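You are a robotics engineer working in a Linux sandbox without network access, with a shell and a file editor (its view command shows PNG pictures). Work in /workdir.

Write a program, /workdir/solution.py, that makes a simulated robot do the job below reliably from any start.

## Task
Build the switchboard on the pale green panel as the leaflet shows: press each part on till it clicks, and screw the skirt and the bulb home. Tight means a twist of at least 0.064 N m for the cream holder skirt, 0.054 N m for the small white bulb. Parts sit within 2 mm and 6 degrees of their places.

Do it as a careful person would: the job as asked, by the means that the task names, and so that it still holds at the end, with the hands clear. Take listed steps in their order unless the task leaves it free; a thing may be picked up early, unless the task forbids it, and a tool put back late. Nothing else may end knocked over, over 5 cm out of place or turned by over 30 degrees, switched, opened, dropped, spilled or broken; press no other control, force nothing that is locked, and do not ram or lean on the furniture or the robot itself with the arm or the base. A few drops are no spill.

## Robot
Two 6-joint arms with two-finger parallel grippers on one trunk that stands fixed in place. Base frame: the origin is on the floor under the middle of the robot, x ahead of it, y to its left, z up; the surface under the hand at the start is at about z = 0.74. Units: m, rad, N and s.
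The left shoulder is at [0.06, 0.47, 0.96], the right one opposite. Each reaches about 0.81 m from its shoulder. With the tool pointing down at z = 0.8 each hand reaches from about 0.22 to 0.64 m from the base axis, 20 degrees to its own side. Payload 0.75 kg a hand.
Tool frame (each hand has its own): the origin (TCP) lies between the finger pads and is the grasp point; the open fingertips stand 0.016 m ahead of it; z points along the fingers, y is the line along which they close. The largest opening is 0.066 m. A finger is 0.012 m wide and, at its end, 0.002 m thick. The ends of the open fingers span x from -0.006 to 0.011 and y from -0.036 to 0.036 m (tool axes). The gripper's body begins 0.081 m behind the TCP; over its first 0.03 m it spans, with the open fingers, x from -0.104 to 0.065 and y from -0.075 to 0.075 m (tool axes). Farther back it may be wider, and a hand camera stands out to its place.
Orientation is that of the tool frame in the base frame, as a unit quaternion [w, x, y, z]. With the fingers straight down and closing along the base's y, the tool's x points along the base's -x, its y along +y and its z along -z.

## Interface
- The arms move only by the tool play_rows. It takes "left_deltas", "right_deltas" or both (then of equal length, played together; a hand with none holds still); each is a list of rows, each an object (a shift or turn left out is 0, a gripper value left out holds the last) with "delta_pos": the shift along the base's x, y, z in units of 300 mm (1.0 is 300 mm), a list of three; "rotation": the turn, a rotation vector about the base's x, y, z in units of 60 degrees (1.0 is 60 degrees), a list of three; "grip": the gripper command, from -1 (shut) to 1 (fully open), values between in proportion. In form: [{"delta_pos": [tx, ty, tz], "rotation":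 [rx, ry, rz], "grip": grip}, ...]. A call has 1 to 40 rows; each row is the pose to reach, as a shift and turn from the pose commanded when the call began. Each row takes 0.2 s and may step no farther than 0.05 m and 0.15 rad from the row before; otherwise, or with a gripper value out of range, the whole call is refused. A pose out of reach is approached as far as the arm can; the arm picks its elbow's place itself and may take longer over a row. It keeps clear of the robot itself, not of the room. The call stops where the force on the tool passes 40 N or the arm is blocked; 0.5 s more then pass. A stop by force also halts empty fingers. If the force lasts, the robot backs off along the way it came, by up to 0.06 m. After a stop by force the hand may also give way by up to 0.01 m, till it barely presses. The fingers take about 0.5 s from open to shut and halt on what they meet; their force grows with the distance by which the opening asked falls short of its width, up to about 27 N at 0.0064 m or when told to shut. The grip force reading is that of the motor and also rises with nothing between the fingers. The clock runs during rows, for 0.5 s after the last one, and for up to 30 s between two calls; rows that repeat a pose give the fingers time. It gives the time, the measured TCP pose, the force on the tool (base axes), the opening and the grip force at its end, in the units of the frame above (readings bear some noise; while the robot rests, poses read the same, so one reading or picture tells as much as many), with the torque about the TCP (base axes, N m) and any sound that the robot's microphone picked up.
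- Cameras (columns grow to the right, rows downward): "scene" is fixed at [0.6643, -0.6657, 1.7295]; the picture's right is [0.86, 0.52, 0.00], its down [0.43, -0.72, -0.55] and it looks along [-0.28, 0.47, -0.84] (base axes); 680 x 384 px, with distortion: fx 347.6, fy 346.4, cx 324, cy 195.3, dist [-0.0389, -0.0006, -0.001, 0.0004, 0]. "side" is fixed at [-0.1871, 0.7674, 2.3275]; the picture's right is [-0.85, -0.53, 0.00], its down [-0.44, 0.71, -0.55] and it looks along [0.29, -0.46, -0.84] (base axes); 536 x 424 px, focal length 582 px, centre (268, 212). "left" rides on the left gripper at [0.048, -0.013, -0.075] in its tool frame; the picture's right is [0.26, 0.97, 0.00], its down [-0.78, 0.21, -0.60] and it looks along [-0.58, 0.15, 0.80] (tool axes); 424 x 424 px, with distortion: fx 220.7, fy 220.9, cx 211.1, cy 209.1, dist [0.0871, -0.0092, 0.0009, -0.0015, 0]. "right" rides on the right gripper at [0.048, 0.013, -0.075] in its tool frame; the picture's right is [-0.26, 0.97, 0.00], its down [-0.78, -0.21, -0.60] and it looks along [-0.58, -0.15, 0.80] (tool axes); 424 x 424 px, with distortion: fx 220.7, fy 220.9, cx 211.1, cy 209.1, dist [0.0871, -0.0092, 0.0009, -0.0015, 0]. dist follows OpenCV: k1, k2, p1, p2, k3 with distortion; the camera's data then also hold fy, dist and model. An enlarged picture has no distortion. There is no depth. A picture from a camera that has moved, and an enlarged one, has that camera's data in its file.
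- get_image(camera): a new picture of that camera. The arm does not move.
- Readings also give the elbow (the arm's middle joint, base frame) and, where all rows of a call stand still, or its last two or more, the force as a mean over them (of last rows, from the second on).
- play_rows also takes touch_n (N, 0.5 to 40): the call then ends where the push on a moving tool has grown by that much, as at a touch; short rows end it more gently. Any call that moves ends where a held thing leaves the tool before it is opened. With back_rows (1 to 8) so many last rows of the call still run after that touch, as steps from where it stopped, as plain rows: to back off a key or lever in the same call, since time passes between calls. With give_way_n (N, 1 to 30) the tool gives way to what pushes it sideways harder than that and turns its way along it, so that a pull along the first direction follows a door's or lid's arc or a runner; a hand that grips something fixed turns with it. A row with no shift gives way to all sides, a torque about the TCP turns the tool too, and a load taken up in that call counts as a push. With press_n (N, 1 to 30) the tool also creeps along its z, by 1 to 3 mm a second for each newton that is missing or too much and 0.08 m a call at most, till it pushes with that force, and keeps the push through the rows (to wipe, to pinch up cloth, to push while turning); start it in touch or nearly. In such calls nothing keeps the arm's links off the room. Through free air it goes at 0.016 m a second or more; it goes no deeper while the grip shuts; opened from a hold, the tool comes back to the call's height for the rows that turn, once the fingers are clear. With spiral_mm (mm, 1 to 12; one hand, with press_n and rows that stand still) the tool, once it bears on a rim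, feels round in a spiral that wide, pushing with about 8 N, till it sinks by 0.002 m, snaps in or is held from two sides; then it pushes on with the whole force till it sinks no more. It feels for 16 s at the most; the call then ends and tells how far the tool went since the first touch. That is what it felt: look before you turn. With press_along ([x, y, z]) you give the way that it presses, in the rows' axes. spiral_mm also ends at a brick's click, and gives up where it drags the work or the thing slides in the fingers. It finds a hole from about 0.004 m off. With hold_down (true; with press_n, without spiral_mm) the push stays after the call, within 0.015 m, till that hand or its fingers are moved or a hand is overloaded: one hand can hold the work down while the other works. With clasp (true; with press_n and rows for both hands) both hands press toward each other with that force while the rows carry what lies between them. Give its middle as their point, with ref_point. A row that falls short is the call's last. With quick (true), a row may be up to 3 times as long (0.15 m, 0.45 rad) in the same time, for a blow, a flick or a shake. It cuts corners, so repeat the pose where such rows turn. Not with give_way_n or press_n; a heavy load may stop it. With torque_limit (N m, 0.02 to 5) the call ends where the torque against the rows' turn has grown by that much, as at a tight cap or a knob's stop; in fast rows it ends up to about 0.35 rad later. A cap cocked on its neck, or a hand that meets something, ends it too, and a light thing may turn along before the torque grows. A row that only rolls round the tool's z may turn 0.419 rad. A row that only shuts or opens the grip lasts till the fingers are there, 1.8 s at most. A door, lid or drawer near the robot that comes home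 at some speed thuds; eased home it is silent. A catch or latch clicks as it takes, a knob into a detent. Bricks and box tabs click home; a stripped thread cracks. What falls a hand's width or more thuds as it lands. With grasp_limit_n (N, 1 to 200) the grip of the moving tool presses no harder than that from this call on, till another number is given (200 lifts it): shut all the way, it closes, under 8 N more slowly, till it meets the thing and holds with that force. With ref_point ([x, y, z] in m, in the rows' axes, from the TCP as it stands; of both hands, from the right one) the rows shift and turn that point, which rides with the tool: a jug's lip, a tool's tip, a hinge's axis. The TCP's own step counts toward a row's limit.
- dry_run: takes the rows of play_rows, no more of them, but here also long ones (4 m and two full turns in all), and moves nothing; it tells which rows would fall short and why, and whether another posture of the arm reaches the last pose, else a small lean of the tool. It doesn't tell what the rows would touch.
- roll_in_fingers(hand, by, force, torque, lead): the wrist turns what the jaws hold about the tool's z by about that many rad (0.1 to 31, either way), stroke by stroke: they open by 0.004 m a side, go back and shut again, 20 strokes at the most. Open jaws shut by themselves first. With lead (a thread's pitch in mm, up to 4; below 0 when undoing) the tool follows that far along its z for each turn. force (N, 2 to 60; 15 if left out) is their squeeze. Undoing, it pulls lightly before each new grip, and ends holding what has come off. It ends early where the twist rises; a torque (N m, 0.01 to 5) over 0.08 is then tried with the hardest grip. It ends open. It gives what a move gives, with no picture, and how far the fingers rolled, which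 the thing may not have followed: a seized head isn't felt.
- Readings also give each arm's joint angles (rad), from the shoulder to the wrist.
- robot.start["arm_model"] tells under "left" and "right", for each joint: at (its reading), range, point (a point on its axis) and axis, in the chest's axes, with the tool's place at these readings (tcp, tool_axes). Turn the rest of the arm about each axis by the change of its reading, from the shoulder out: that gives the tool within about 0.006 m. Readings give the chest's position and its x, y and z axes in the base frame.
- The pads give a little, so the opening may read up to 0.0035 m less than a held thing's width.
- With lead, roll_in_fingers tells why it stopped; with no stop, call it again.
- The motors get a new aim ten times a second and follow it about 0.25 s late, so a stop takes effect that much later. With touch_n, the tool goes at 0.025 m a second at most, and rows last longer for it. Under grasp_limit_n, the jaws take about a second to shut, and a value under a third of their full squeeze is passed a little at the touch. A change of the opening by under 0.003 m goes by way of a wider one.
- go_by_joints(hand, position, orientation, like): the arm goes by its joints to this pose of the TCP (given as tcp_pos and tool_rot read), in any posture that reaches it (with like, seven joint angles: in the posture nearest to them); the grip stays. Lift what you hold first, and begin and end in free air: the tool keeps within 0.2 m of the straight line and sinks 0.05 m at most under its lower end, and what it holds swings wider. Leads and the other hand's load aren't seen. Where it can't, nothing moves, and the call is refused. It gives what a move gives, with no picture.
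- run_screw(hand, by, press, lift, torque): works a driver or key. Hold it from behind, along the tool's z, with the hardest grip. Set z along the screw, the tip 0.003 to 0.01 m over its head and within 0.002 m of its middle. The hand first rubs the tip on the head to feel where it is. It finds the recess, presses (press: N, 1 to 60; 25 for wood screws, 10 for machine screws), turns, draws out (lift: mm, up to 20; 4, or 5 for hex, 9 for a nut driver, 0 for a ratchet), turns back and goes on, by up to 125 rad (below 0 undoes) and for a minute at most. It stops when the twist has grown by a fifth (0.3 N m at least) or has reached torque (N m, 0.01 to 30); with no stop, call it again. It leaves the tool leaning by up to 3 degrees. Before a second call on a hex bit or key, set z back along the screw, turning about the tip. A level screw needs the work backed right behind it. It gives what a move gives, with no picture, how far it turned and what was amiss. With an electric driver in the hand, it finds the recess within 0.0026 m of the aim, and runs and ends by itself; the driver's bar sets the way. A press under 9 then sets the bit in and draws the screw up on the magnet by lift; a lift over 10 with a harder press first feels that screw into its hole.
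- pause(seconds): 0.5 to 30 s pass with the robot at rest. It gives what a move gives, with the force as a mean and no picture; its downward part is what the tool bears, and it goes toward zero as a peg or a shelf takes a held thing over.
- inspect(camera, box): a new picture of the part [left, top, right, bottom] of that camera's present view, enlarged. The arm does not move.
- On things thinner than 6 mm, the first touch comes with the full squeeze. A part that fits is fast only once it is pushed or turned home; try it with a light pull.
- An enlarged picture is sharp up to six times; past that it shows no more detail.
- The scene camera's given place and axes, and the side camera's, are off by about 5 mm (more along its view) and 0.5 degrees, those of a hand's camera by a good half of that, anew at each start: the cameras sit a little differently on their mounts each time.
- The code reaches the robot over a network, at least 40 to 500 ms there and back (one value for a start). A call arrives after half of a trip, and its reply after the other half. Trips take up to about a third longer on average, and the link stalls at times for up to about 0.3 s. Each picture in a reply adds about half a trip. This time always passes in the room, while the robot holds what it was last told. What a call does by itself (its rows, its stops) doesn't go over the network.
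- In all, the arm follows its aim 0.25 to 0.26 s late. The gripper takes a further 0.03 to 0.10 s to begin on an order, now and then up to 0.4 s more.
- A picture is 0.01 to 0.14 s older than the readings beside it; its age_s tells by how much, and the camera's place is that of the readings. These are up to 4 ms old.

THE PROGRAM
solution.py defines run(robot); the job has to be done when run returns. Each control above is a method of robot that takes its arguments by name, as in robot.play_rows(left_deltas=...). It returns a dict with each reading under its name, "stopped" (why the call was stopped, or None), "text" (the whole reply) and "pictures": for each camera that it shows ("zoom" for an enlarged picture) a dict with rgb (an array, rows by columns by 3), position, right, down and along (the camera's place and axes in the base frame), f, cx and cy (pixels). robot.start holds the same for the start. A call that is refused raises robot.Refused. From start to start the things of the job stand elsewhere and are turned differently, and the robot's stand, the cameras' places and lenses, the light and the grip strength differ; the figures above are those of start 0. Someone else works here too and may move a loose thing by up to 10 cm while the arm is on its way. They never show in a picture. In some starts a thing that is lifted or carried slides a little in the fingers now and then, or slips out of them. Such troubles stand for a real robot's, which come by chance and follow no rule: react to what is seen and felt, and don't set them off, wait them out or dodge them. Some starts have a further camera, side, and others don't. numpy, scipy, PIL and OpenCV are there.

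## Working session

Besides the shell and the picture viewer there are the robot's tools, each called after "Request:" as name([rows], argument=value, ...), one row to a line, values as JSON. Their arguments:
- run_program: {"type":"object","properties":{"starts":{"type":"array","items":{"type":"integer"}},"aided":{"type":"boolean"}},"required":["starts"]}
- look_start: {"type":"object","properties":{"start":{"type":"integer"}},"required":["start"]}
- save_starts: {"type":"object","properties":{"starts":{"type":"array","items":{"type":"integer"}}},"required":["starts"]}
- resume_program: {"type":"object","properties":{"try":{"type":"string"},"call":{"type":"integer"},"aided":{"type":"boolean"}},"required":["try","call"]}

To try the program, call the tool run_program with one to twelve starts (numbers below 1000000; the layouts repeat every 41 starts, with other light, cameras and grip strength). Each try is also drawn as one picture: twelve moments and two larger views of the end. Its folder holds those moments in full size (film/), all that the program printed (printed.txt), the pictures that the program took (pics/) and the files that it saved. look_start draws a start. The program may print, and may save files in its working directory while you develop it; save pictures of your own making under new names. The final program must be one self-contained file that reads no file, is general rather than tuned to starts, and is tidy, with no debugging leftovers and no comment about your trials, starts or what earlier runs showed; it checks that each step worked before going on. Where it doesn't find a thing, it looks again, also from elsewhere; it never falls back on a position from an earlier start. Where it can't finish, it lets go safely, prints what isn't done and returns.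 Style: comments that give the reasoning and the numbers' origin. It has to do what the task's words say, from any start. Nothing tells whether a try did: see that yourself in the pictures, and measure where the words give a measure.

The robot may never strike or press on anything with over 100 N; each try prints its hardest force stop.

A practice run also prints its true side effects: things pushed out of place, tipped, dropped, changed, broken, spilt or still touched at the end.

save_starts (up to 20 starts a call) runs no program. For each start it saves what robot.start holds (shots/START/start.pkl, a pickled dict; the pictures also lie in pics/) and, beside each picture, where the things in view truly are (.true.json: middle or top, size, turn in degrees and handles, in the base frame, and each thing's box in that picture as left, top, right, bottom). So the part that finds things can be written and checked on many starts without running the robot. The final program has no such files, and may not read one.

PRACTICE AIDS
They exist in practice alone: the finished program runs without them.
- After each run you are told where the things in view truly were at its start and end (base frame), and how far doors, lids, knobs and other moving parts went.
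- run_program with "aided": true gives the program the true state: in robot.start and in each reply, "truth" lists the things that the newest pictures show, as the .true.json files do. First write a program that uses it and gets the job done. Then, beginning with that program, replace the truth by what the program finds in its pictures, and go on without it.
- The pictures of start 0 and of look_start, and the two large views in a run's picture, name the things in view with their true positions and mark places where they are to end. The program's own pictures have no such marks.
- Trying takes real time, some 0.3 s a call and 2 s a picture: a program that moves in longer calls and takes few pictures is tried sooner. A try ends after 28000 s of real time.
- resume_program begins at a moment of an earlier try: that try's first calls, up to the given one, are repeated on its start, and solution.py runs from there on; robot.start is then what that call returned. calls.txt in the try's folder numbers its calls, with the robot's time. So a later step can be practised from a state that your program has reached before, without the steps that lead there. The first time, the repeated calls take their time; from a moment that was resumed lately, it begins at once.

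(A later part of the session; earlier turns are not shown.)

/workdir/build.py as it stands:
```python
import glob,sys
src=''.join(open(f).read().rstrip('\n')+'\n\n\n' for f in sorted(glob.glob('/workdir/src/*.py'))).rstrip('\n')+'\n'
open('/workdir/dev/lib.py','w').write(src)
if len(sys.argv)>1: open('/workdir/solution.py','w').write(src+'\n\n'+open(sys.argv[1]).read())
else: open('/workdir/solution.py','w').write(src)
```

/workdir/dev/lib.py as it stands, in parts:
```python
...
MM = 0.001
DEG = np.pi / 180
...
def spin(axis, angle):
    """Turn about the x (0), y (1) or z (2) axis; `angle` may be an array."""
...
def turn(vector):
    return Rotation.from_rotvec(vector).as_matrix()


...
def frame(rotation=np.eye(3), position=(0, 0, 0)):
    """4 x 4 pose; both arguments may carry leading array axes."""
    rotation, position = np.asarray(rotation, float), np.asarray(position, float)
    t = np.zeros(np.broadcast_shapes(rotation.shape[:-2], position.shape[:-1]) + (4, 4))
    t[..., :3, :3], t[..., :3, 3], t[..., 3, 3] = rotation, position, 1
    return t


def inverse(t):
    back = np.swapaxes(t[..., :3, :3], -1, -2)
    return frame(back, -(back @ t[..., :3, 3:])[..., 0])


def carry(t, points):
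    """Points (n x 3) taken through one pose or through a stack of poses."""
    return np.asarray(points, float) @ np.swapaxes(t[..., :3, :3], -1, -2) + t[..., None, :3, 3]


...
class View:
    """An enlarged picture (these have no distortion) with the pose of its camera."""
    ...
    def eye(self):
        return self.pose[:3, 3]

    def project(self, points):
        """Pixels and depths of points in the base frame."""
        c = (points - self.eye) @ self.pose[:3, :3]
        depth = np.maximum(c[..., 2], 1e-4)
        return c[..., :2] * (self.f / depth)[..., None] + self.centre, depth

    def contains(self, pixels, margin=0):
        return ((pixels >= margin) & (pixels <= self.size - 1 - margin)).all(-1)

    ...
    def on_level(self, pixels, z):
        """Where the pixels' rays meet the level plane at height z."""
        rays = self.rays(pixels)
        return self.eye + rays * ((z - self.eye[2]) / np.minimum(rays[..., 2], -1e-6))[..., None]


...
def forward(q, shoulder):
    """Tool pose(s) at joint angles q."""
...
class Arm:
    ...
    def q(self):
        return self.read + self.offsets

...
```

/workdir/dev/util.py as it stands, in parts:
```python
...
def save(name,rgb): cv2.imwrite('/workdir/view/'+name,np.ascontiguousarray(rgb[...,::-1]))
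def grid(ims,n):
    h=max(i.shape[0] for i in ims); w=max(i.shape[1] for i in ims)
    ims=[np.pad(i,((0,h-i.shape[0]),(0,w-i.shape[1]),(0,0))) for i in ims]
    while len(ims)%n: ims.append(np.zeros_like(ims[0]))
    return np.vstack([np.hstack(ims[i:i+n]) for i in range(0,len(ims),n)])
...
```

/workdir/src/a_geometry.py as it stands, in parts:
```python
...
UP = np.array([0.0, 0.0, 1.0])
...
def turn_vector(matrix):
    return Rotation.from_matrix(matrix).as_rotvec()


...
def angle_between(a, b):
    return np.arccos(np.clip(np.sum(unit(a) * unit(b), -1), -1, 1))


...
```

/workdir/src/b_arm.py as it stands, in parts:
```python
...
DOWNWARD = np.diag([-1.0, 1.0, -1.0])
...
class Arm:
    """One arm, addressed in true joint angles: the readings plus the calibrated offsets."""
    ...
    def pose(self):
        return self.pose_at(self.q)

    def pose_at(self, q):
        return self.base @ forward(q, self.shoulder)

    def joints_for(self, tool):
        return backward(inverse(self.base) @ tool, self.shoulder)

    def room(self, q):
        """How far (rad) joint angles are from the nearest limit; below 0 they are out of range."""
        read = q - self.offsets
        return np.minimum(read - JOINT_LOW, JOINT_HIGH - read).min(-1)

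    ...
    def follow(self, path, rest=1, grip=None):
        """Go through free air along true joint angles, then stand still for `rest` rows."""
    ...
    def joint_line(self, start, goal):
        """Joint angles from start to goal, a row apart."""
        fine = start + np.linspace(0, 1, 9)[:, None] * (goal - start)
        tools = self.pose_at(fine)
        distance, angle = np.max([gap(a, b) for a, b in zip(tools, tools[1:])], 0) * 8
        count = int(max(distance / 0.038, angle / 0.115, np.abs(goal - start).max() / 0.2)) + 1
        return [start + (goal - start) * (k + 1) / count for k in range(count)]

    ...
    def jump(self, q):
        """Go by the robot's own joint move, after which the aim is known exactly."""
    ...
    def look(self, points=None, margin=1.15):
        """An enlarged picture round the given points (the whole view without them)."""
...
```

```bash
cd /workdir; cat > src/c_panel.py <<'EOF'
# ---------------------------------------------------------------------------------------------
# The panel, and the calibration of the arms on it
# ---------------------------------------------------------------------------------------------

# Panel frame: origin on the top face at the first switch's seat, x away from the robot, y to
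# its left. Each seat has a dark dot in its middle; their places come from a bundle adjustment
# of close pictures.
SEATS = {"switch 1": (0, 0), "switch 2": (0, -38), "switch 3": (0, -76), "regulator": (-6, -129),
         "outlet base": (-6, -198), "bush 1": (-45, -19), "bush 2": (-45, -59),
         "breaker": (78, -4), "white base": (78, -52), "brown base": (78, -96),
         "lamp body": (85, -131), "holder": (78, -190)}
DOTS = np.array([(x, y, 0) for x, y in SEATS.values()]) * MM
TABLE_Z, BOARD_Z, PANEL_Z = 0.740, 0.749, 0.765


def find_dots(view):
    """Sub-pixel middles of the dark, elliptic spots that lie on pale green."""
    rgb = view.rgb.astype(np.float32)
    green = cv2.GaussianBlur(rgb[..., 1], (0, 0), 0.6)
    around = cv2.morphologyEx(green, cv2.MORPH_CLOSE, np.ones((31, 31), np.uint8))
    dark = (green < 0.62 * around).astype(np.uint8)
    count, labels, stats, _ = cv2.connectedComponentsWithStats(dark, connectivity=4)
    found = []
    for k in range(1, count):
        x, y, w, h, area = stats[k]
        if not 10 <= area <= 800 or not view.contains(np.array([[x, y], [x + w, y + h]]), 3).all():
            continue
        window = np.s_[y - 3:y + h + 3, x - 3:x + w + 3]
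        spot = (labels[window] == k).astype(np.uint8)
        spread = np.linalg.eigvalsh(np.cov(np.nonzero(spot)) + np.eye(2) / 12)
        if area < 0.93 * 4 * np.pi * np.sqrt(spread.prod()) or spread[1] > 7 * spread[0]:
            continue
        grown = cv2.dilate(spot, np.ones((3, 3), np.uint8))
        ring = cv2.dilate(grown, np.ones((3, 3), np.uint8)) > grown
        red_ring, green_ring, _ = rgb[window][ring].mean(0)
        bright, deep = 0.9 * np.median(green[window][ring]), 1.1 * np.median(green[window][spot > 0])
        if green_ring < 0.97 * red_ring or bright <= deep:
            continue
        weight = np.clip((bright - green[window]) / (bright - deep), 0, 1) * grown
        rows, columns = np.mgrid[window]
        found.append(np.array([(columns * weight).sum(), (rows * weight).sum()]) / weight.sum())
    return np.array(found).reshape(-1, 2)


def match_dots(view):
    """Which dots the view shows, and at which pixels; None for fewer than six."""
    pixels = find_dots(view)
    if len(pixels) < 6:
        return None
    # An uncalibrated camera sees the panel's plane shifted and a little skewed: try each pair
    # of a spot and a dot as the anchor, then let an affine map take up the skew.
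    seen, best = view.on_level(pixels, PANEL_Z)[:, :2], None
    padded = np.c_[seen, np.ones(len(seen))]
    for spot, dot, yaw in itertools.product(seen, DOTS[:, :2], (0, -0.15, 0.15)):
        guess = (seen - spot) @ spin(2, yaw)[:2, :2] + dot
        for tolerance in (9 * MM, 8 * MM, 4 * MM, 2.5 * MM):
            distance = np.linalg.norm(guess[:, None] - DOTS[:, :2], axis=2)
            near, ids = distance.min(1) < tolerance, distance.argmin(1)
            if near.sum() < 5:
                break
            affine = np.linalg.lstsq(padded[near], DOTS[ids[near], :2], rcond=None)[0]
            guess = padded @ affine
        else:
            plain = np.abs(np.linalg.svd(affine[:2])[1] - 1).max() < 0.2
            if plain and len(set(ids[near])) == near.sum() > (len(best[0]) if best else 5):
                best = ids[near], pixels[near]
    return best
EOF
python3 build.py; cat > dev/fit1.py <<'EOF'
import sys; sys.path.insert(0,'/workdir/dev')
from lib import *
from util import save,grid
import pickle,time
def mkview(d): v=View.__new__(View); v.__dict__.update(d); return v
np.set_printoptions(precision=2,suppress=True,linewidth=200)
if __name__=='__main__':
    log=pickle.load(open(sys.argv[1]+'/log.pkl','rb')); obs=[]; t=time.time()
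    for h,d,X,S in log:
        v=mkview(d); m=match_dots(v)
        if m: obs.append((h,v,m[0],m[1],X,S))
    print(len(obs),[len(o[2]) for o in obs],time.time()-t)
    O=np.mean([(o[1].on_level(o[3],PANEL_Z)-DOTS[o[2]]).mean(0) for o in obs],0)
    def grav(q):
        a=q[1]+.197; b=q[1]+q[2]; R=spin(1,b)@spin(2,q[3])@spin(1,q[4]); t=R[:,2]
        ax4=spin(1,b)[:,2]; ax5=spin(1,b)@spin(2,q[3])[:,1]; m=np.cross(t,[0,0,-1])
        return np.array([0,1.0*np.sin(a)+.55*np.sin(b)+.2*t[0],.55*np.sin(b)+.2*t[0],m@ax4,m@ax5,0])
    def fkg(q,g,S,tw):
        R1=spin(2,q[0])@spin(0,tw[0]); R3=R1@spin(1,q[1]+q[2])
        W=S+R1@(spin(1,q[1])@[.06,0,.3+g[0]])+R3@[0,g[3],.3+g[1]]
        R=R3@spin(0,tw[1])@spin(2,q[3])@spin(0,tw[2])@spin(1,q[4])@spin(0,tw[3])@spin(2,q[5])
        return frame(R,W+R[:,2]*(.1998+g[2]))
    SZ=dict(off=(6,.03),mt=(3,.003),mr=(3,.005),sag=(6,.01),tilt=(2,.01),sh=(3,.003),geom=(4,.002),tw=(4,.005),gain=(6,.005))
    def run(terms,sub=None):
        def un(x):
            out={}; i=4
            for h in('left','right'):
                d={k:np.zeros(n[0]) for k,n in SZ.items()}
                for t in terms: d[t]=x[i:i+SZ[t][0]]*SZ[t][1]; i+=SZ[t][0]
                out[h]=d
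            return out,frame(spin(2,x[3]*.03),O+x[:3]*[.02,.02,.005])
        def res(x,obs):
            D,P=un(x); out=[]
            for h,v,ids,px,X,S in obs:
                d=D[h]; q=v.read; B=frame(turn([*d['tilt'],0]),S+d['sh'])
                v.pose=B@fkg(q+d['off']+d['sag']*grav(q)+d['gain']*q,d['geom'],0,d['tw'])@frame(turn(d['mr']),d['mt'])@X
                u,z=v.project(carry(P,DOTS[ids])); out.append(((u-px)*z[:,None]/v.f*1e3).ravel())
            return np.concatenate(out)
        n=4+2*sum(SZ[t][0] for t in terms); tr=obs if sub is None else obs[::sub]
        s=least_squares(lambda x:np.r_[res(x,tr)/.5,x],np.zeros(n),loss='soft_l1',f_scale=2); D,P=un(s.x)
        print(terms,sub,'rms mm',res(s.x,obs).std().round(3),'panel',P[:3,3]*1e3,(s.x[3]*.03/DEG).round(2))
        if sub is None:
            for h in D: print('    ',h,{t:(D[h][t]*1e3).round(1).tolist() for t in terms})
        return D,P
    b=['off','mt','mr']
    r=run(b); pickle.dump(r,open(sys.argv[1]+'/cal.pkl','wb'))
    for e in (['sag'],['tilt'],['tilt','sh'],['geom'],['tw'],['gain'],['tilt','sh','sag','geom','tw']): run(b+e)
    run(b,3); run(b+['tilt','sh','sag','geom','tw'],3)
EOF
python3 dev/fit1.py runs/008_start0
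```

```text
60 [10, 10, 10, 9, 10, 12, 12, 12, 11, 12, 12, 12, 12, 12, 12, 12, 12, 10, 11, 12, 12, 10, 10, 11, 10, 10, 12, 12, 12, 11, 8, 12, 10, 9, 10, 6, 11, 11, 11, 12, 10, 8, 12, 8, 11, 10, 12, 12, 11, 12, 12, 9, 8, 12, 12, 10, 8, 10, 10, 10] 1.1906721591949463
['off', 'mt', 'mr'] None rms mm 0.347 panel [408.01 -65.93 759.82] 0.58
     left {'off': [3.5, 6.2, -2.2, 18.8, 41.5, 36.2], 'mt': [0.2, -0.4, -0.5], 'mr': [0.3, 3.9, 0.9]}
     right {'off': [-5.3, 4.3, -0.7, 42.3, -9.6, -40.2], 'mt': [-2.4, 2.8, 1.5], 'mr': [1.6, 0.0, -0.9]}
['off', 'mt', 'mr', 'sag'] None rms mm 0.305 panel [408.55 -66.83 762.18] 0.55
     left {'off': [3.5, 6.0, -4.8, 18.7, 42.1, 36.7], 'mt': [-0.0, -0.5, 0.3], 'mr': [0.0, 4.3, 0.9], 'sag': [0.0, -2.4, 3.1, 0.8, -0.4, -0.0]}
     right {'off': [-7.5, 0.7, 0.6, 42.3, -8.7, -42.1], 'mt': [-2.5, 2.5, 0.1], 'mr': [0.9, 0.2, -1.0], 'sag': [0.0, 2.2, -2.0, -4.3, -3.6, 0.0]}
['off', 'mt', 'mr', 'tilt'] None rms mm 0.258 panel [410.2  -65.43 762.87] 0.5
     left {'off': [8.1, -5.9, 0.6, 19.2, 41.8, 43.4], 'mt': [-0.2, -0.5, 0.6], 'mr': [-0.6, 4.3, 1.0], 'tilt': [0.7, 8.5]}
     right {'off': [-4.3, 13.0, -2.6, 42.3, -10.7, -36.6], 'mt': [-2.6, 2.6, 1.3], 'mr': [0.4, 0.7, -0.9], 'tilt': [2.2, -13.8]}
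['off', 'mt', 'mr', 'tilt', 'sh'] None rms mm 0.258 panel [410.14 -65.6  763.1 ] 0.49
     left {'off': [7.7, -6.2, 0.6, 19.2, 41.7, 43.3], 'mt': [-0.1, -0.5, 0.6], 'mr': [-0.6, 4.2, 1.0], 'tilt': [1.5, 9.2], 'sh': [0.2, -0.1, 0.8]}
     right {'off': [-4.4, 13.0, -2.6, 42.3, -10.7, -36.5], 'mt': [-2.6, 2.6, 1.4], 'mr': [0.4, 0.7, -0.9], 'tilt': [2.5, -14.4], 'sh': [-0.2, -0.2, -0.1]}
['off', 'mt', 'mr', 'geom'] None rms mm 0.327 panel [408.14 -68.94 760.56] 0.4
     left {'off': [1.5, 4.0, -2.2, 19.0, 41.8, 37.1], 'mt': [-0.0, -0.5, 0.6], 'mr': [-0.1, 4.2, 0.9], 'geom': [0.6, 1.3, 0.3, -0.3]}
     right {'off': [-11.0, 5.3, -0.7, 41.5, -10.4, -42.3], 'mt': [-2.4, 2.7, -0.1], 'mr': [1.6, 0.2, -1.0], 'geom': [-1.0, -1.9, -0.1, 0.7]}
['off', 'mt', 'mr', 'tw'] None rms mm 0.319 panel [407.85 -65.98 759.94] 0.63
     left {'off': [3.9, 5.8, -1.9, 20.4, 41.5, 33.8], 'mt': [0.2, -0.4, -0.4], 'mr': [0.7, 4.1, 0.8], 'tw': [2.1, 0.8, -1.0, 3.3]}
     right {'off': [-4.4, 4.0, -0.5, 41.1, -9.5, -40.2], 'mt': [-2.4, 2.9, 1.4], 'mr': [2.2, -0.0, -0.9], 'tw': [0.8, 1.5, -0.6, -0.1]}
['off', 'mt', 'mr', 'gain'] None rms mm 0.306 panel [408.6  -66.37 761.22] 0.55
     left {'off': [5.7, 3.5, -4.2, 18.6, 41.8, 37.0], 'mt': [-0.0, -0.5, 0.5], 'mr': [0.1, 4.2, 0.9], 'gain': [1.7, -0.1, 1.3, -1.0, 1.2, 0.1]}
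     right {'off': [-8.1, -1.3, -7.7, 42.1, -10.9, -41.4], 'mt': [-2.5, 2.6, 1.9], 'mr': [1.0, 0.1, -1.0], 'gain': [1.9, 6.6, 4.4, 1.4, 2.6, 0.1]}
['off', 'mt', 'mr', 'tilt', 'sh', 'sag', 'geom', 'tw'] None rms mm 0.211 panel [409.22 -66.4  763.3 ] 0.54
     left {'off': [5.9, -8.8, -2.2, 20.3, 43.3, 38.5], 'mt': [-0.2, -0.4, 0.7], 'mr': [0.1, 4.4, 0.9], 'tilt': [6.4, 10.8], 'sh': [0.2, 0.9, 0.9], 'sag': [-0.0, -1.3, 1.8, -2.1, -2.0, 0.0], 'geom': [0.3, 0.5, 0.3, -0.3], 'tw': [2.5, 0.6, -0.6, 2.9]}
     right {'off': [-3.6, 10.9, -1.5, 41.2, -10.6, -37.1], 'mt': [-2.5, 2.6, 0.6], 'mr': [0.6, 0.6, -0.9], 'tilt': [3.4, -13.2], 'sh': [-0.2, -1.2, -0.3], 'sag': [0.0, 0.8, -0.1, -0.2, -0.2, -0.0], 'geom': [-0.2, -0.1, 0.3, 0.4], 'tw': [0.4, 0.9, -0.2, -0.2]}
['off', 'mt', 'mr'] 3 rms mm 0.384 panel [407.99 -66.34 760.21] 0.63
['off', 'mt', 'mr', 'tilt', 'sh', 'sag', 'geom', 'tw'] 3 rms mm 0.288 panel [409.38 -65.99 763.41] 0.54
```

```bash
cd /workdir
cat > dev/grip0.py <<'EOF'
from fit1 import *
log=pickle.load(open('runs/008_start0/log.pkl','rb')); X={l[0]:l[2] for l in log}; S={l[0]:l[3] for l in log}
D,P=pickle.load(open('runs/008_start0/cal.pkl','rb'))
G=pickle.load(open('runs/008_start0/grip.pkl','rb'))
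ims=[]
def ortho(v,T,ax,zr,ur,res):
    zs=np.arange(*zr,res); us=np.arange(*ur,res)
    Pn=np.zeros((len(zs),len(us),3)); Pn[...,2]=zs[:,None]; Pn[...,ax]=us
    u,_=v.project(carry(T,Pn.reshape(-1,3))); u=u.reshape(len(zs),len(us),2).astype(np.float32)
    im=cv2.remap(v.rgb,u[...,0],u[...,1],cv2.INTER_CUBIC); im=(255*(im/255.)**.55).astype(np.uint8)
    st=.02 if res>4e-4 else .01
    for z in np.arange(-.24,.05,st):
        y=int((z-zr[0])/res); im[y:y+1,::3]=(255,255,0) if y>=0 else im[y:y+1,::3]; cv2.putText(im,'%d'%round(z*1e3),(0,y),0,.35,(255,0,0))
    for z in np.arange(-.12,.13,st):
        x=int((z-ur[0])/res)
        if x>=0: im[::3,x:x+1]=(255,255,0); cv2.putText(im,'%d'%round(z*1e3),(x,10),0,.35,(255,0,0))
    print(ax,carry(inverse(T),[v.eye])*1e3)
    return im
for i,(d,ql,w) in enumerate(G):
    v=mkview(d); r=D['right']; v.pose=forward(v.read+r['off'],S['right'])@frame(turn(r['mr']),r['mt'])@X['right']
    T=forward(ql+D['left']['off'],S['left']); ax=[1,0,1,0,1][i//2]
    if i%2==0 and i<8: ims.append(ortho(v,T,ax,(-.22,.03),(-.12,.12),.00058))
    if i%2 and i in(1,3,7,9): ims.append(ortho(v,T,ax,(-.08,.025),(-.06,.06),.00029))
save('a.png',grid([ims[i] for i in (0,2,4,5,1,3,6,7)],4))
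EOF
python3 dev/grip0.py
```

```text
1 [[-296.08   11.61  -63.25]]
1 [[-296.08   11.61  -63.25]]
0 [[ -11.19 -297.71  -57.84]]
0 [[ -11.19 -297.71  -57.84]]
1 [[297.28 -13.4  -61.4 ]]
0 [[ 10.01 295.71 -52.79]]
0 [[ 10.01 295.71 -52.69]]
1 [[-296.61   11.77  -63.34]]
```

View /workdir/view/a.png

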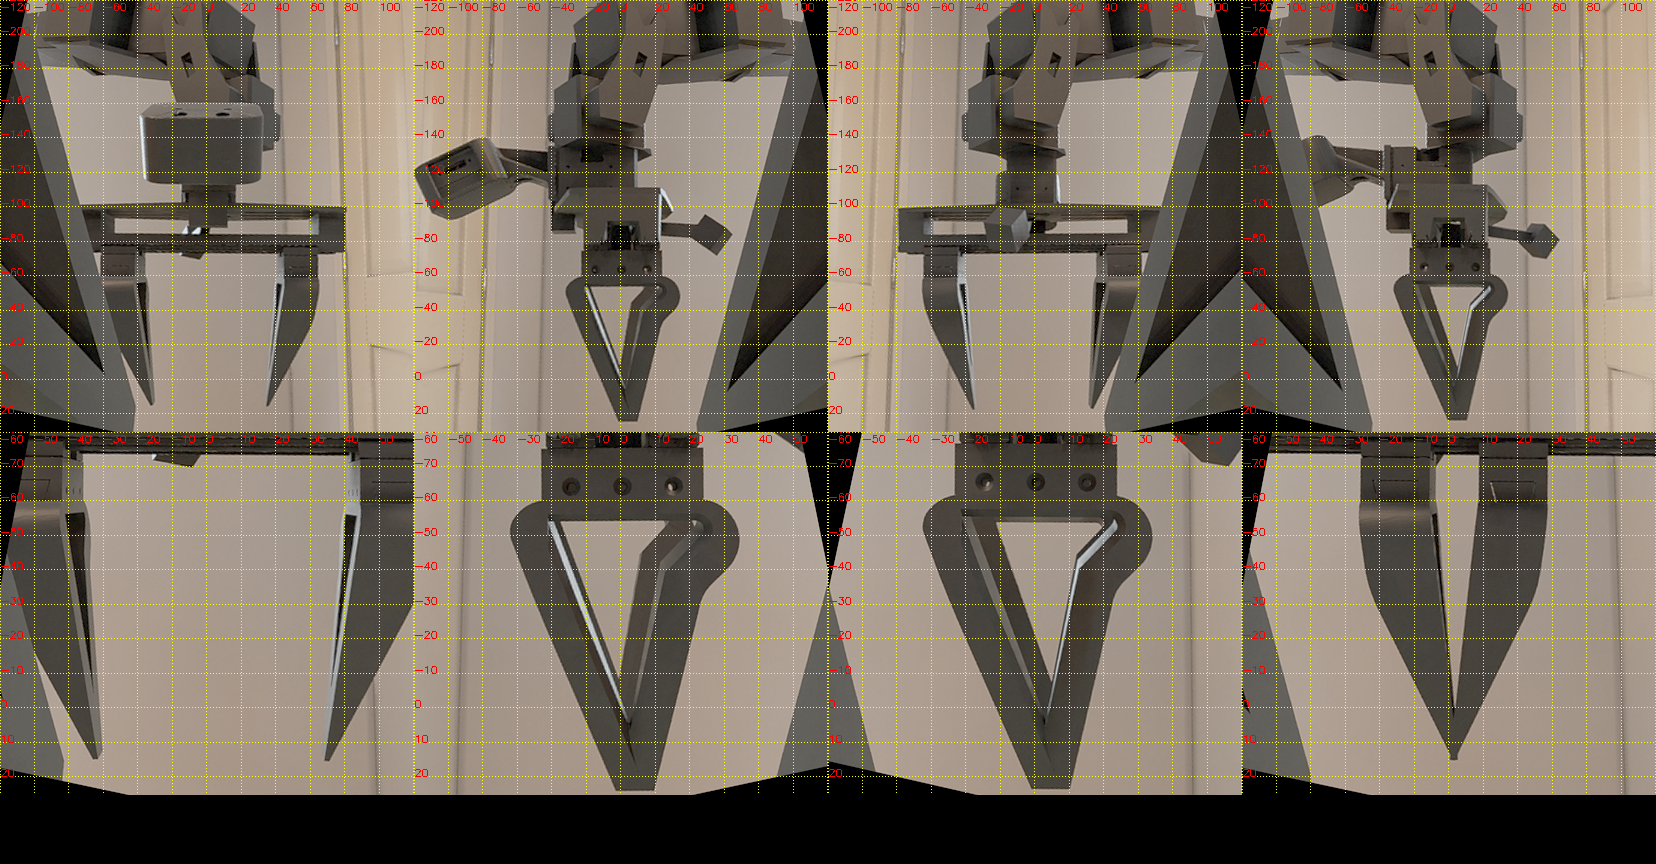

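```bash
cd /workdir
sed -i 's/TABLE_Z, BOARD_Z, PANEL_Z = 0.740, 0.749, 0.765/TABLE_Z, BOARD_Z, PANEL_Z = 0.740, 0.749, 0.763/' src/c_panel.py
cat >> src/c_panel.py <<'EOF'


def calibrate(sightings):
    """Fit the arms' errors and the panel's pose to sightings (arm, view, dot ids, pixels).

    Joint offsets, the camera's seat on the hand and a small tilt of each arm's foot explain
    the pictures to about 0.3 mm. Gives the panel's pose and the misfit that remains.
    """
    arms = list({id(s[0]): s[0] for s in sightings}.values())
    origin = np.mean([(v.on_level(px, PANEL_Z) - DOTS[ids]).mean(0) for _, v, ids, px in sightings], 0)
    # Expected sizes of the errors, from the robot's description: joints, mount, foot.
    scale = np.r_[[0.035] * 6, [0.003] * 3, [0.005] * 3, [0.01] * 2, [0.002] * 3]

    def apply(x):
        for arm, errors in zip(arms, x[3:].reshape(len(arms), -1) * scale):
            arm.offsets = errors[:6]
            arm.mount = frame(turn(errors[9:12]), errors[6:9]) @ arm.given_mount
            tilt = turn([*errors[12:14], 0])
            arm.base = frame(tilt, arm.shoulder - tilt @ arm.shoulder + errors[14:])
        return frame(spin(2, 0.1 * x[2]), origin + [0.05 * x[0], 0.05 * x[1], 0])

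    def misfit(x):
        dots, parts = carry(apply(x), DOTS), []
        for arm, view, ids, pixels in sightings:
            view.tool = arm.pose_at(view.read + arm.offsets)
            view.pose = view.tool @ arm.mount
            projected, depth = view.project(dots[ids])
            parts.append(((projected - pixels) * depth[:, None] / view.f).ravel())
        return np.concatenate(parts)

    fit = least_squares(lambda x: np.r_[misfit(x) / (0.5 * MM), x],
                        np.zeros(3 + len(arms) * len(scale)), loss="soft_l1", f_scale=2)
    return apply(fit.x), 1.5 * np.median(np.abs(misfit(fit.x)))
EOF
cat > src/e_room.py <<'EOF'
# ---------------------------------------------------------------------------------------------
# Clearances
# ---------------------------------------------------------------------------------------------

def box_points(low, high, spacing):
    """Points on the faces of a box."""
    axes = [np.linspace(a, b, int(np.ceil((b - a) / spacing)) + 1) for a, b in zip(low, high)]
    points = np.stack(np.meshgrid(*axes, indexing="ij"), -1).reshape(-1, 3)
    return points[((points == low) | (points == high)).any(1)]


def finger_section(z):
    """A finger's edges in x and its inner and outer face beyond half the opening, in mm.

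    Measured in the other hand's pictures: the fingers are wedges, and their inner faces lean
    so that the tips meet first.
    """
    heights = [-77, -60, -49, -34, 16]
    return (np.interp(z, heights, [-22, -25, -29, -22, -2.5]),
            np.interp(z, heights, [22, 25, 28, 18, 7.5]),
            np.interp(z, heights, [6, 6, 5, 4, 0]), np.interp(z, heights, [28, 28, 27, 25, 1.5]))


def finger_points():
    points = []
    for z in (16, 13, 10, 7, 4, 0, -4, -8, -13, -18, -24, -30, -37, -45, -53, -64):
        left, right, inner, outer = finger_section(z)
        for x in np.linspace(left, right, 3 if z > -10 else 5):
            points += [(x, inner, z), (x, outer, z)]
    return np.array(points) * MM


FINGER = finger_points()
# Rail, motor, the camera housings on either side, and the wrist (tool frame, mm).
HAND_BODY = np.vstack([box_points(low, high, 16) for low, high in (
    ((-22, -75, -100), (22, 75, -77)), ((-39, -25, -135), (29, 25, -85)),
    ((-105, -23, -135), (-58, 23, -91)), ((36, -25, -94), (61, 25, -70)),
    ((-40, -40, -200), (40, 40, -168)))]) * MM


def fingers_at(opening):
    one = FINGER + [0, opening / 2, 0]
    return np.vstack([one, one * [1, -1, 1]])


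def hand_at(opening):
    return np.vstack([fingers_at(opening), HAND_BODY])


class Solid:
    """A box, or an upright cylinder, in the base frame."""

    def __init__(self, pose, low, high, rounded=False):
        low, high = np.array(low, float), np.array(high, float)
        self.pose = pose @ frame(position=(low + high) / 2)
        self.half, self.rounded = (high - low) / 2, rounded

    def distance(self, points):
        """Signed distance of each point from the surface."""
        local = np.abs((points - self.pose[:3, 3]) @ self.pose[:3, :3])
        if self.rounded:
            beyond = np.stack([np.hypot(local[..., 0], local[..., 1]) - self.half[0],
                               local[..., 2] - self.half[2]], -1)
        else:
            beyond = local - self.half
        outside = np.maximum(beyond, 0)
        return np.sqrt(np.einsum("...i,...i", outside, outside)) + np.minimum(beyond.max(-1), 0)


def clearance(poses, points, solids, enough=0.03):
    """For each pose, the least distance of the points that it carries from the solids."""
    poses = np.asarray(poses).reshape(-1, 4, 4)
    least = np.full(len(poses), float(enough))
    if not len(poses):
        return least
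    # Points are taken in small bunches, and only bunches near a solid are looked at closely.
    _, bunch = np.unique(np.floor(points / 0.045), axis=0, return_inverse=True)
    members = [points[bunch.ravel() == k] for k in range(bunch.max() + 1)]
    middles = np.array([m.mean(0) for m in members])
    radii = np.array([np.linalg.norm(m - c, axis=1).max() for m, c in zip(members, middles)])
    placed = carry(poses, middles)
    for solid in solids:
        near = solid.distance(placed) - radii < least[:, None]
        for k in np.flatnonzero(near.any(0)):
            which = np.flatnonzero(near[:, k])
            closest = solid.distance(carry(poses[which], members[k])).min(1)
            least[which] = np.minimum(least[which], closest)
    return least


def aimed_poses(arm, target, distances, rng, count=2500, widest=55 * DEG):
    """Joint angles from which the hand's camera sees the target just beyond the fingertips.

    Also gives the tool poses and the lines of sight.
    """
    azimuth, slant = rng.uniform(-np.pi, np.pi, count), widest * rng.uniform(0, 1, count)
    sight_turn = spin(2, azimuth) @ spin(1, -slant) @ spin(2, rng.uniform(-np.pi, np.pi, count))
    # This line of sight, 12 degrees from the fingers' own direction, is free of them.
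    rotation = sight_turn @ DOWNWARD @ spin(1, 12 * DEG)
    sight = -sight_turn[..., 2]
    eye = target - sight * rng.uniform(*distances, (count, 1))
    tools = frame(rotation, eye - rotation @ arm.mount[:3, 3])
    q = arm.joints_for(tools)
    good = (arm.room(q) > 0.02) & (np.abs(q[:, 3]) < 1.4)
    return q[good], tools[good], sight[good]
EOF
cat > dev/m_data.py <<'EOF'
import pickle,time
def setup(robot):
    rng=np.random.default_rng(1)
    A={h:Arm(robot,h) for h in('left','right')}
    park={h:a.joints_for(frame(spin(2,-a.side*.3)@DOWNWARD,[.33,a.side*.45,1.0])) for h,a in A.items()}
    for h,a in A.items(): a.jump(park[h])
    r=A['right']; O=None
    for y in (0,-.12,.12):
        C=np.array([.44,y,PANEL_Z]); q,T,s=aimed_poses(r,C,(.3,.36),rng); k=(np.abs(q-r.q).sum(1)*.2+s[:,2]).argmin()
        r.follow(r.joint_line(r.q,q[k])); v=r.look(C+np.array([[a*.12,b*.2,0] for a in(-1,1) for b in(-1,1)]),1); m=match_dots(v)
        if m: O=(v.on_level(m[1],PANEL_Z)-DOTS[m[0]]).mean(0); break
    C=O+[.02,-.1,0]; corners=C+np.array([[a*.085,b*.125,0] for a in(-1,1) for b in(-1,1)]); S=[]
    for h in('right','left'):
        a=A[h]; q,T,s=aimed_poses(a,C,(.21,.36),rng,6000); q=q[(T[:,2,3]>.88)&(T[:,0,3]<C[0]+.06)]
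        pick=[0]
        for i in range(13): pick.append(np.linalg.norm((q[:,None]-q[pick])*[3,3,2,1.5,1.5,.5],axis=2).min(1).argmax())
        q=q[pick]; q=q[np.argsort(q[:,5])]
        if abs(q[0,5]-a.q[5])>abs(q[-1,5]-a.q[5]): q=q[::-1]
        for g in q:
            a.follow(a.joint_line(a.q,g),rest=2); v=a.look(corners,1.0); m=match_dots(v)
            if m: S.append((a,v,*m))
        a.follow(a.joint_line(a.q,park[h]))
    P,e=calibrate(S); print('cal',len(S),P[:3,3]*1e3,turn_vector(P[:3,:3])/DEG,e*1e3)
    return A,park,P,rng
def run(robot):
    np.set_printoptions(precision=2,suppress=True,linewidth=200)
    A,park,P,rng=setup(robot); out=dict(P=P,survey=[],close=[],truth=robot.start['truth'],mount={h:a.mount for h,a in A.items()})
    leaf=[Solid(P@frame(spin(1,.3),[.235,0,-.02]),[0,-.34,0],[.2,.12,.32])]; H=hand_at(.066)
    for h in('right','left'):
        a=A[h]; ys=np.arange(-.64,.5,.12); ys=ys[(ys+P[1,3])*a.side>0]; ys=ys[np.argsort(-abs(ys+P[1,3]))]
        for C in [(.0,y) for y in ys]+[(.2,y) for y in ys[::-1]]:
            C=carry(P,[[*C,-.014]])[0]; q,T,s=aimed_poses(a,C,(.26,.32),rng)
            ok=(clearance(T,H,leaf)>.025)&(T[:,2,3]>.87); q,s=q[ok],s[ok]
            k=(np.abs(q-a.q).sum(1)*.2+angle_between(s,-UP)).argmin()
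            a.follow(a.joint_line(a.q,q[k]),rest=1); v=a.look(C+np.array([[i*.13,j*.13,0] for i in(-1,1) for j in(-1,1)]),.9); out['survey'].append(v.__dict__)
        for t in sorted(robot.start['truth'],key=lambda t:t['centre'][1]):
            C=np.array(t['centre'])
            if C[1]*a.side<0: continue
            q,T,s=aimed_poses(a,C,(.14,.26),rng,8000,65*DEG)
            d=np.linalg.norm(T[:,:3,3]-C,axis=1)
            ok=(clearance(T,H,leaf+[Solid(np.eye(4),[-1,-1,0],[1,1,.785 if a.side>0 else .80])])>.025); q,s,d=q[ok],s[ok],d[ok]
            if not len(q): continue
            az=np.arctan2(C[1]-a.shoulder[1],C[0]-a.shoulder[0])
            for daz,el in ((0,0),(1.2,.85),(-1.2,.85)):
                w=spin(2,az+daz)@spin(1,-el)@-UP; k=(np.abs(q-a.q).sum(1)*.1+angle_between(s,w)+d*3).argmin()
                a.follow(a.joint_line(a.q,q[k]),rest=2); r=np.linalg.norm(t['size'])/2
                v=a.look(C+r*np.r_[np.eye(3),-np.eye(3)],1.3); out['close'].append((t,v.__dict__))
        a.follow(a.joint_line(a.q,park[h]))
    pickle.dump(out,open('data.pkl','wb'))
EOF
python3 build.py dev/m_data.py
```

```text
(no output)
```

Request:
run_program(starts=[0,20,36], aided=true)

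```text
start 0: the program crashed; ended at 141 s after 63 calls; force stops 1, the hardest at 47 N; side effects: none; picture: runs/009_start0/film.png
truly, at the start (base frame, m): black circuit breaker middle [0.453, 0.325, 0.761], turned 171.0 degrees; white fuse base middle [0.517, 0.093, 0.758], turned 111.0 degrees; white fuse carrier middle [0.558, 0.234, 0.762], turned 137.0 degrees; brown fuse base middle [0.626, 0.149, 0.755], turned 118.0 degrees; brown fuse carrier middle [0.521, 0.173, 0.762], turned 170.0 degrees; cream light switch middle [0.618, -0.129, 0.758], turned 110.0 degrees; cream light switch middle [0.323, 0.069, 0.761], turned -112.0 degrees; cream light switch middle [0.43, 0.037, 0.761], turned 161.0 degrees; rubber cable bush middle [0.292, 0.309, 0.748], turned 177.0 degrees; rubber cable bush middle [0.385, 0.263, 0.748], turned 73.0 degrees; pilot lamp body middle [0.637, 0.074, 0.752], turned -161.0 degrees; red lamp lens middle [0.42, 0.266, 0.748], turned -18.0 degrees; grey fan regulator middle [0.301, -0.304, 0.763], turned -82.0 degrees; black regulator knob middle [0.497, -0.379, 0.757], turned -52.0 degrees; outlet contact base middle [0.369, -0.514, 0.759], turned -109.0 degrees; white outlet cover middle [0.498, -0.55, 0.755], turned -111.0 degrees
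truly, at the end (base frame, m): black circuit breaker middle [0.453, 0.325, 0.761], turned 171.0 degrees; white fuse base middle [0.517, 0.093, 0.758], turned 111.0 degrees; white fuse carrier middle [0.558, 0.234, 0.762], turned 137.0 degrees; brown fuse base middle [0.626, 0.149, 0.755], turned 118.0 degrees; brown fuse carrier middle [0.521, 0.173, 0.762], turned 170.0 degrees; cream light switch middle [0.618, -0.129, 0.758], turned 110.0 degrees; cream light switch middle [0.323, 0.069, 0.761], turned -112.0 degrees; cream light switch middle [0.43, 0.037, 0.761], turned 161.0 degrees; rubber cable bush middle [0.292, 0.309, 0.748], turned 177.0 degrees; rubber cable bush middle [0.385, 0.263, 0.748], turned 73.0 degrees; pilot lamp body middle [0.637, 0.074, 0.752], turned -161.0 degrees; red lamp lens middle [0.42, 0.266, 0.748], turned -18.0 degrees; grey fan regulator middle [0.301, -0.304, 0.763], turned -82.0 degrees; black regulator knob middle [0.497, -0.379, 0.757], turned -52.0 degrees; outlet contact base middle [0.369, -0.514, 0.759], turned -109.0 degrees; white outlet cover middle [0.498, -0.55, 0.755], turned -111.0 degrees
Traceback (most recent call last):
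  File "solution.py", line 577, in run
    A,park,P,rng=setup(robot); out=dict(P=P,survey=[],close=[],truth=robot.start['truth'],mount={h:a.mount for h,a in A.items()})
                 ~~~~~^^^^^^^
  File "solution.py", line 570, in setup
    a.follow(a.joint_line(a.q,g),rest=2); v=a.look(corners,1.0); m=match_dots(v)
    ~~~~~~~~^^^^^^^^^^^^^^^^^^^^^^^^^^^^
  File "solution.py", line 270, in follow
    raise Halted(stopped)
<run_path>.Halted: stopped in row 5 (left hand): the force on the tool passed its limit at 47 N (the readings are from after the stop) (hand on the other arm); the commanded pose is now the measured one

start 20: the program ran to its end; ended at 390 s after 201 calls; force stops 0; side effects: none; picture: runs/009_start20/film.png
truly, at the start (base frame, m): black circuit breaker middle [0.538, 0.234, 0.77], turned 137.0 degrees; white fuse base middle [0.37, 0.238, 0.758], turned -149.0 degrees; white fuse carrier middle [0.455, 0.27, 0.751], turned -94.0 degrees; brown fuse base middle [0.594, -0.133, 0.758], turned -18.0 degrees; brown fuse carrier middle [0.564, 0.085, 0.762], turned -37.0 degrees; cream light switch middle [0.285, -0.16, 0.752], turned 162.0 degrees; cream light switch middle [0.39, 0.323, 0.752], turned -76.0 degrees; cream light switch middle [0.379, 0.168, 0.761], turned 125.0 degrees; rubber cable bush middle [0.658, 0.158, 0.748], turned -66.0 degrees; rubber cable bush middle [0.397, 0.003, 0.757], turned -21.0 degrees; pilot lamp body middle [0.621, 0.025, 0.749], turned 178.0 degrees; red lamp lens middle [0.314, 0.26, 0.748], turned -75.0 degrees; grey fan regulator middle [0.41, -0.376, 0.766], turned -126.0 degrees; black regulator knob middle [0.515, -0.676, 0.748], turned -108.0 degrees; outlet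 contact base middle [0.535, -0.371, 0.759], turned -148.0 degrees; white outlet cover middle [0.621, -0.521, 0.752], turned -73.0 degrees
truly, at the end (base frame, m): black circuit breaker middle [0.538, 0.234, 0.77], turned 137.0 degrees; white fuse base middle [0.37, 0.238, 0.758], turned -149.0 degrees; white fuse carrier middle [0.455, 0.27, 0.751], turned -94.0 degrees; brown fuse base middle [0.594, -0.133, 0.758], turned -18.0 degrees; brown fuse carrier middle [0.564, 0.085, 0.762], turned -37.0 degrees; cream light switch middle [0.285, -0.16, 0.752], turned 162.0 degrees; cream light switch middle [0.39, 0.323, 0.752], turned -76.0 degrees; cream light switch middle [0.379, 0.168, 0.761], turned 125.0 degrees; rubber cable bush middle [0.658, 0.158, 0.748], turned -66.0 degrees; rubber cable bush middle [0.397, 0.003, 0.757], turned -21.0 degrees; pilot lamp body middle [0.621, 0.025, 0.749], turned 178.0 degrees; red lamp lens middle [0.314, 0.26, 0.748], turned -75.0 degrees; grey fan regulator middle [0.41, -0.376, 0.766], turned -126.0 degrees; black regulator knob middle [0.515, -0.676, 0.748], turned -108.0 degrees; outlet contact base middle [0.535, -0.371, 0.759], turned -148.0 degrees; white outlet cover middle [0.621, -0.521, 0.752], turned -73.0 degrees
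cal 26 [412.95 -72.46 763.  ] [0.   0.   0.15] 0.18695141400648208

start 36: the program ran to its end; ended at 400 s after 206 calls; force stops 0; side effects: none; picture: runs/009_start36/film.png
truly, at the start (base frame, m): black circuit breaker middle [0.566, 0.262, 0.77], turned 86.0 degrees; white fuse base middle [0.587, 0.167, 0.758], turned -107.0 degrees; white fuse carrier middle [0.64, 0.316, 0.753], turned 127.0 degrees; brown fuse base middle [0.295, 0.547, 0.749], turned 78.0 degrees; brown fuse carrier middle [0.625, 0.415, 0.751], turned -15.0 degrees; cream light switch middle [0.355, 0.456, 0.761], turned -62.0 degrees; cream light switch middle [0.435, 0.561, 0.752], turned 135.0 degrees; cream light switch middle [0.339, 0.36, 0.761], turned -118.0 degrees; rubber cable bush middle [0.45, 0.367, 0.757], turned -89.0 degrees; rubber cable bush middle [0.409, 0.452, 0.757], turned -9.0 degrees; pilot lamp body middle [0.568, 0.488, 0.761], turned -176.0 degrees; red lamp lens middle [0.525, 0.512, 0.748], turned -28.0 degrees; grey fan regulator middle [0.499, -0.392, 0.757], turned -169.0 degrees; black regulator knob middle [0.28, -0.084, 0.748], turned -124.0 degrees; outlet contact base middle [0.337, -0.366, 0.755], turned -84.0 degrees; white outlet cover middle [0.401, -0.297, 0.755], turned 111.0 degrees
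truly, at the end (base frame, m): black circuit breaker middle [0.565, 0.265, 0.77], turned 87.0 degrees; white fuse base middle [0.587, 0.167, 0.758], turned -107.0 degrees; white fuse carrier middle [0.64, 0.316, 0.753], turned 127.0 degrees; brown fuse base middle [0.295, 0.547, 0.749], turned 78.0 degrees; brown fuse carrier middle [0.625, 0.415, 0.751], turned -15.0 degrees; cream light switch middle [0.35, 0.435, 0.761], turned 112.0 degrees; cream light switch middle [0.435, 0.561, 0.752], turned 135.0 degrees; cream light switch middle [0.339, 0.36, 0.761], turned -118.0 degrees; rubber cable bush middle [0.45, 0.367, 0.757], turned -89.0 degrees; rubber cable bush middle [0.409, 0.452, 0.757], turned -9.0 degrees; pilot lamp body middle [0.568, 0.488, 0.761], turned -176.0 degrees; red lamp lens middle [0.525, 0.512, 0.748], turned -28.0 degrees; grey fan regulator middle [0.499, -0.392, 0.757], turned -169.0 degrees; black regulator knob middle [0.28, -0.084, 0.748], turned -124.0 degrees; outlet contact base middle [0.337, -0.366, 0.755], turned -84.0 degrees; white outlet cover middle [0.401, -0.297, 0.755], turned 111.0 degrees
cal 27 [407.02 177.23 763.  ] [ 0.    0.   -0.43] 0.2637618940049426
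```

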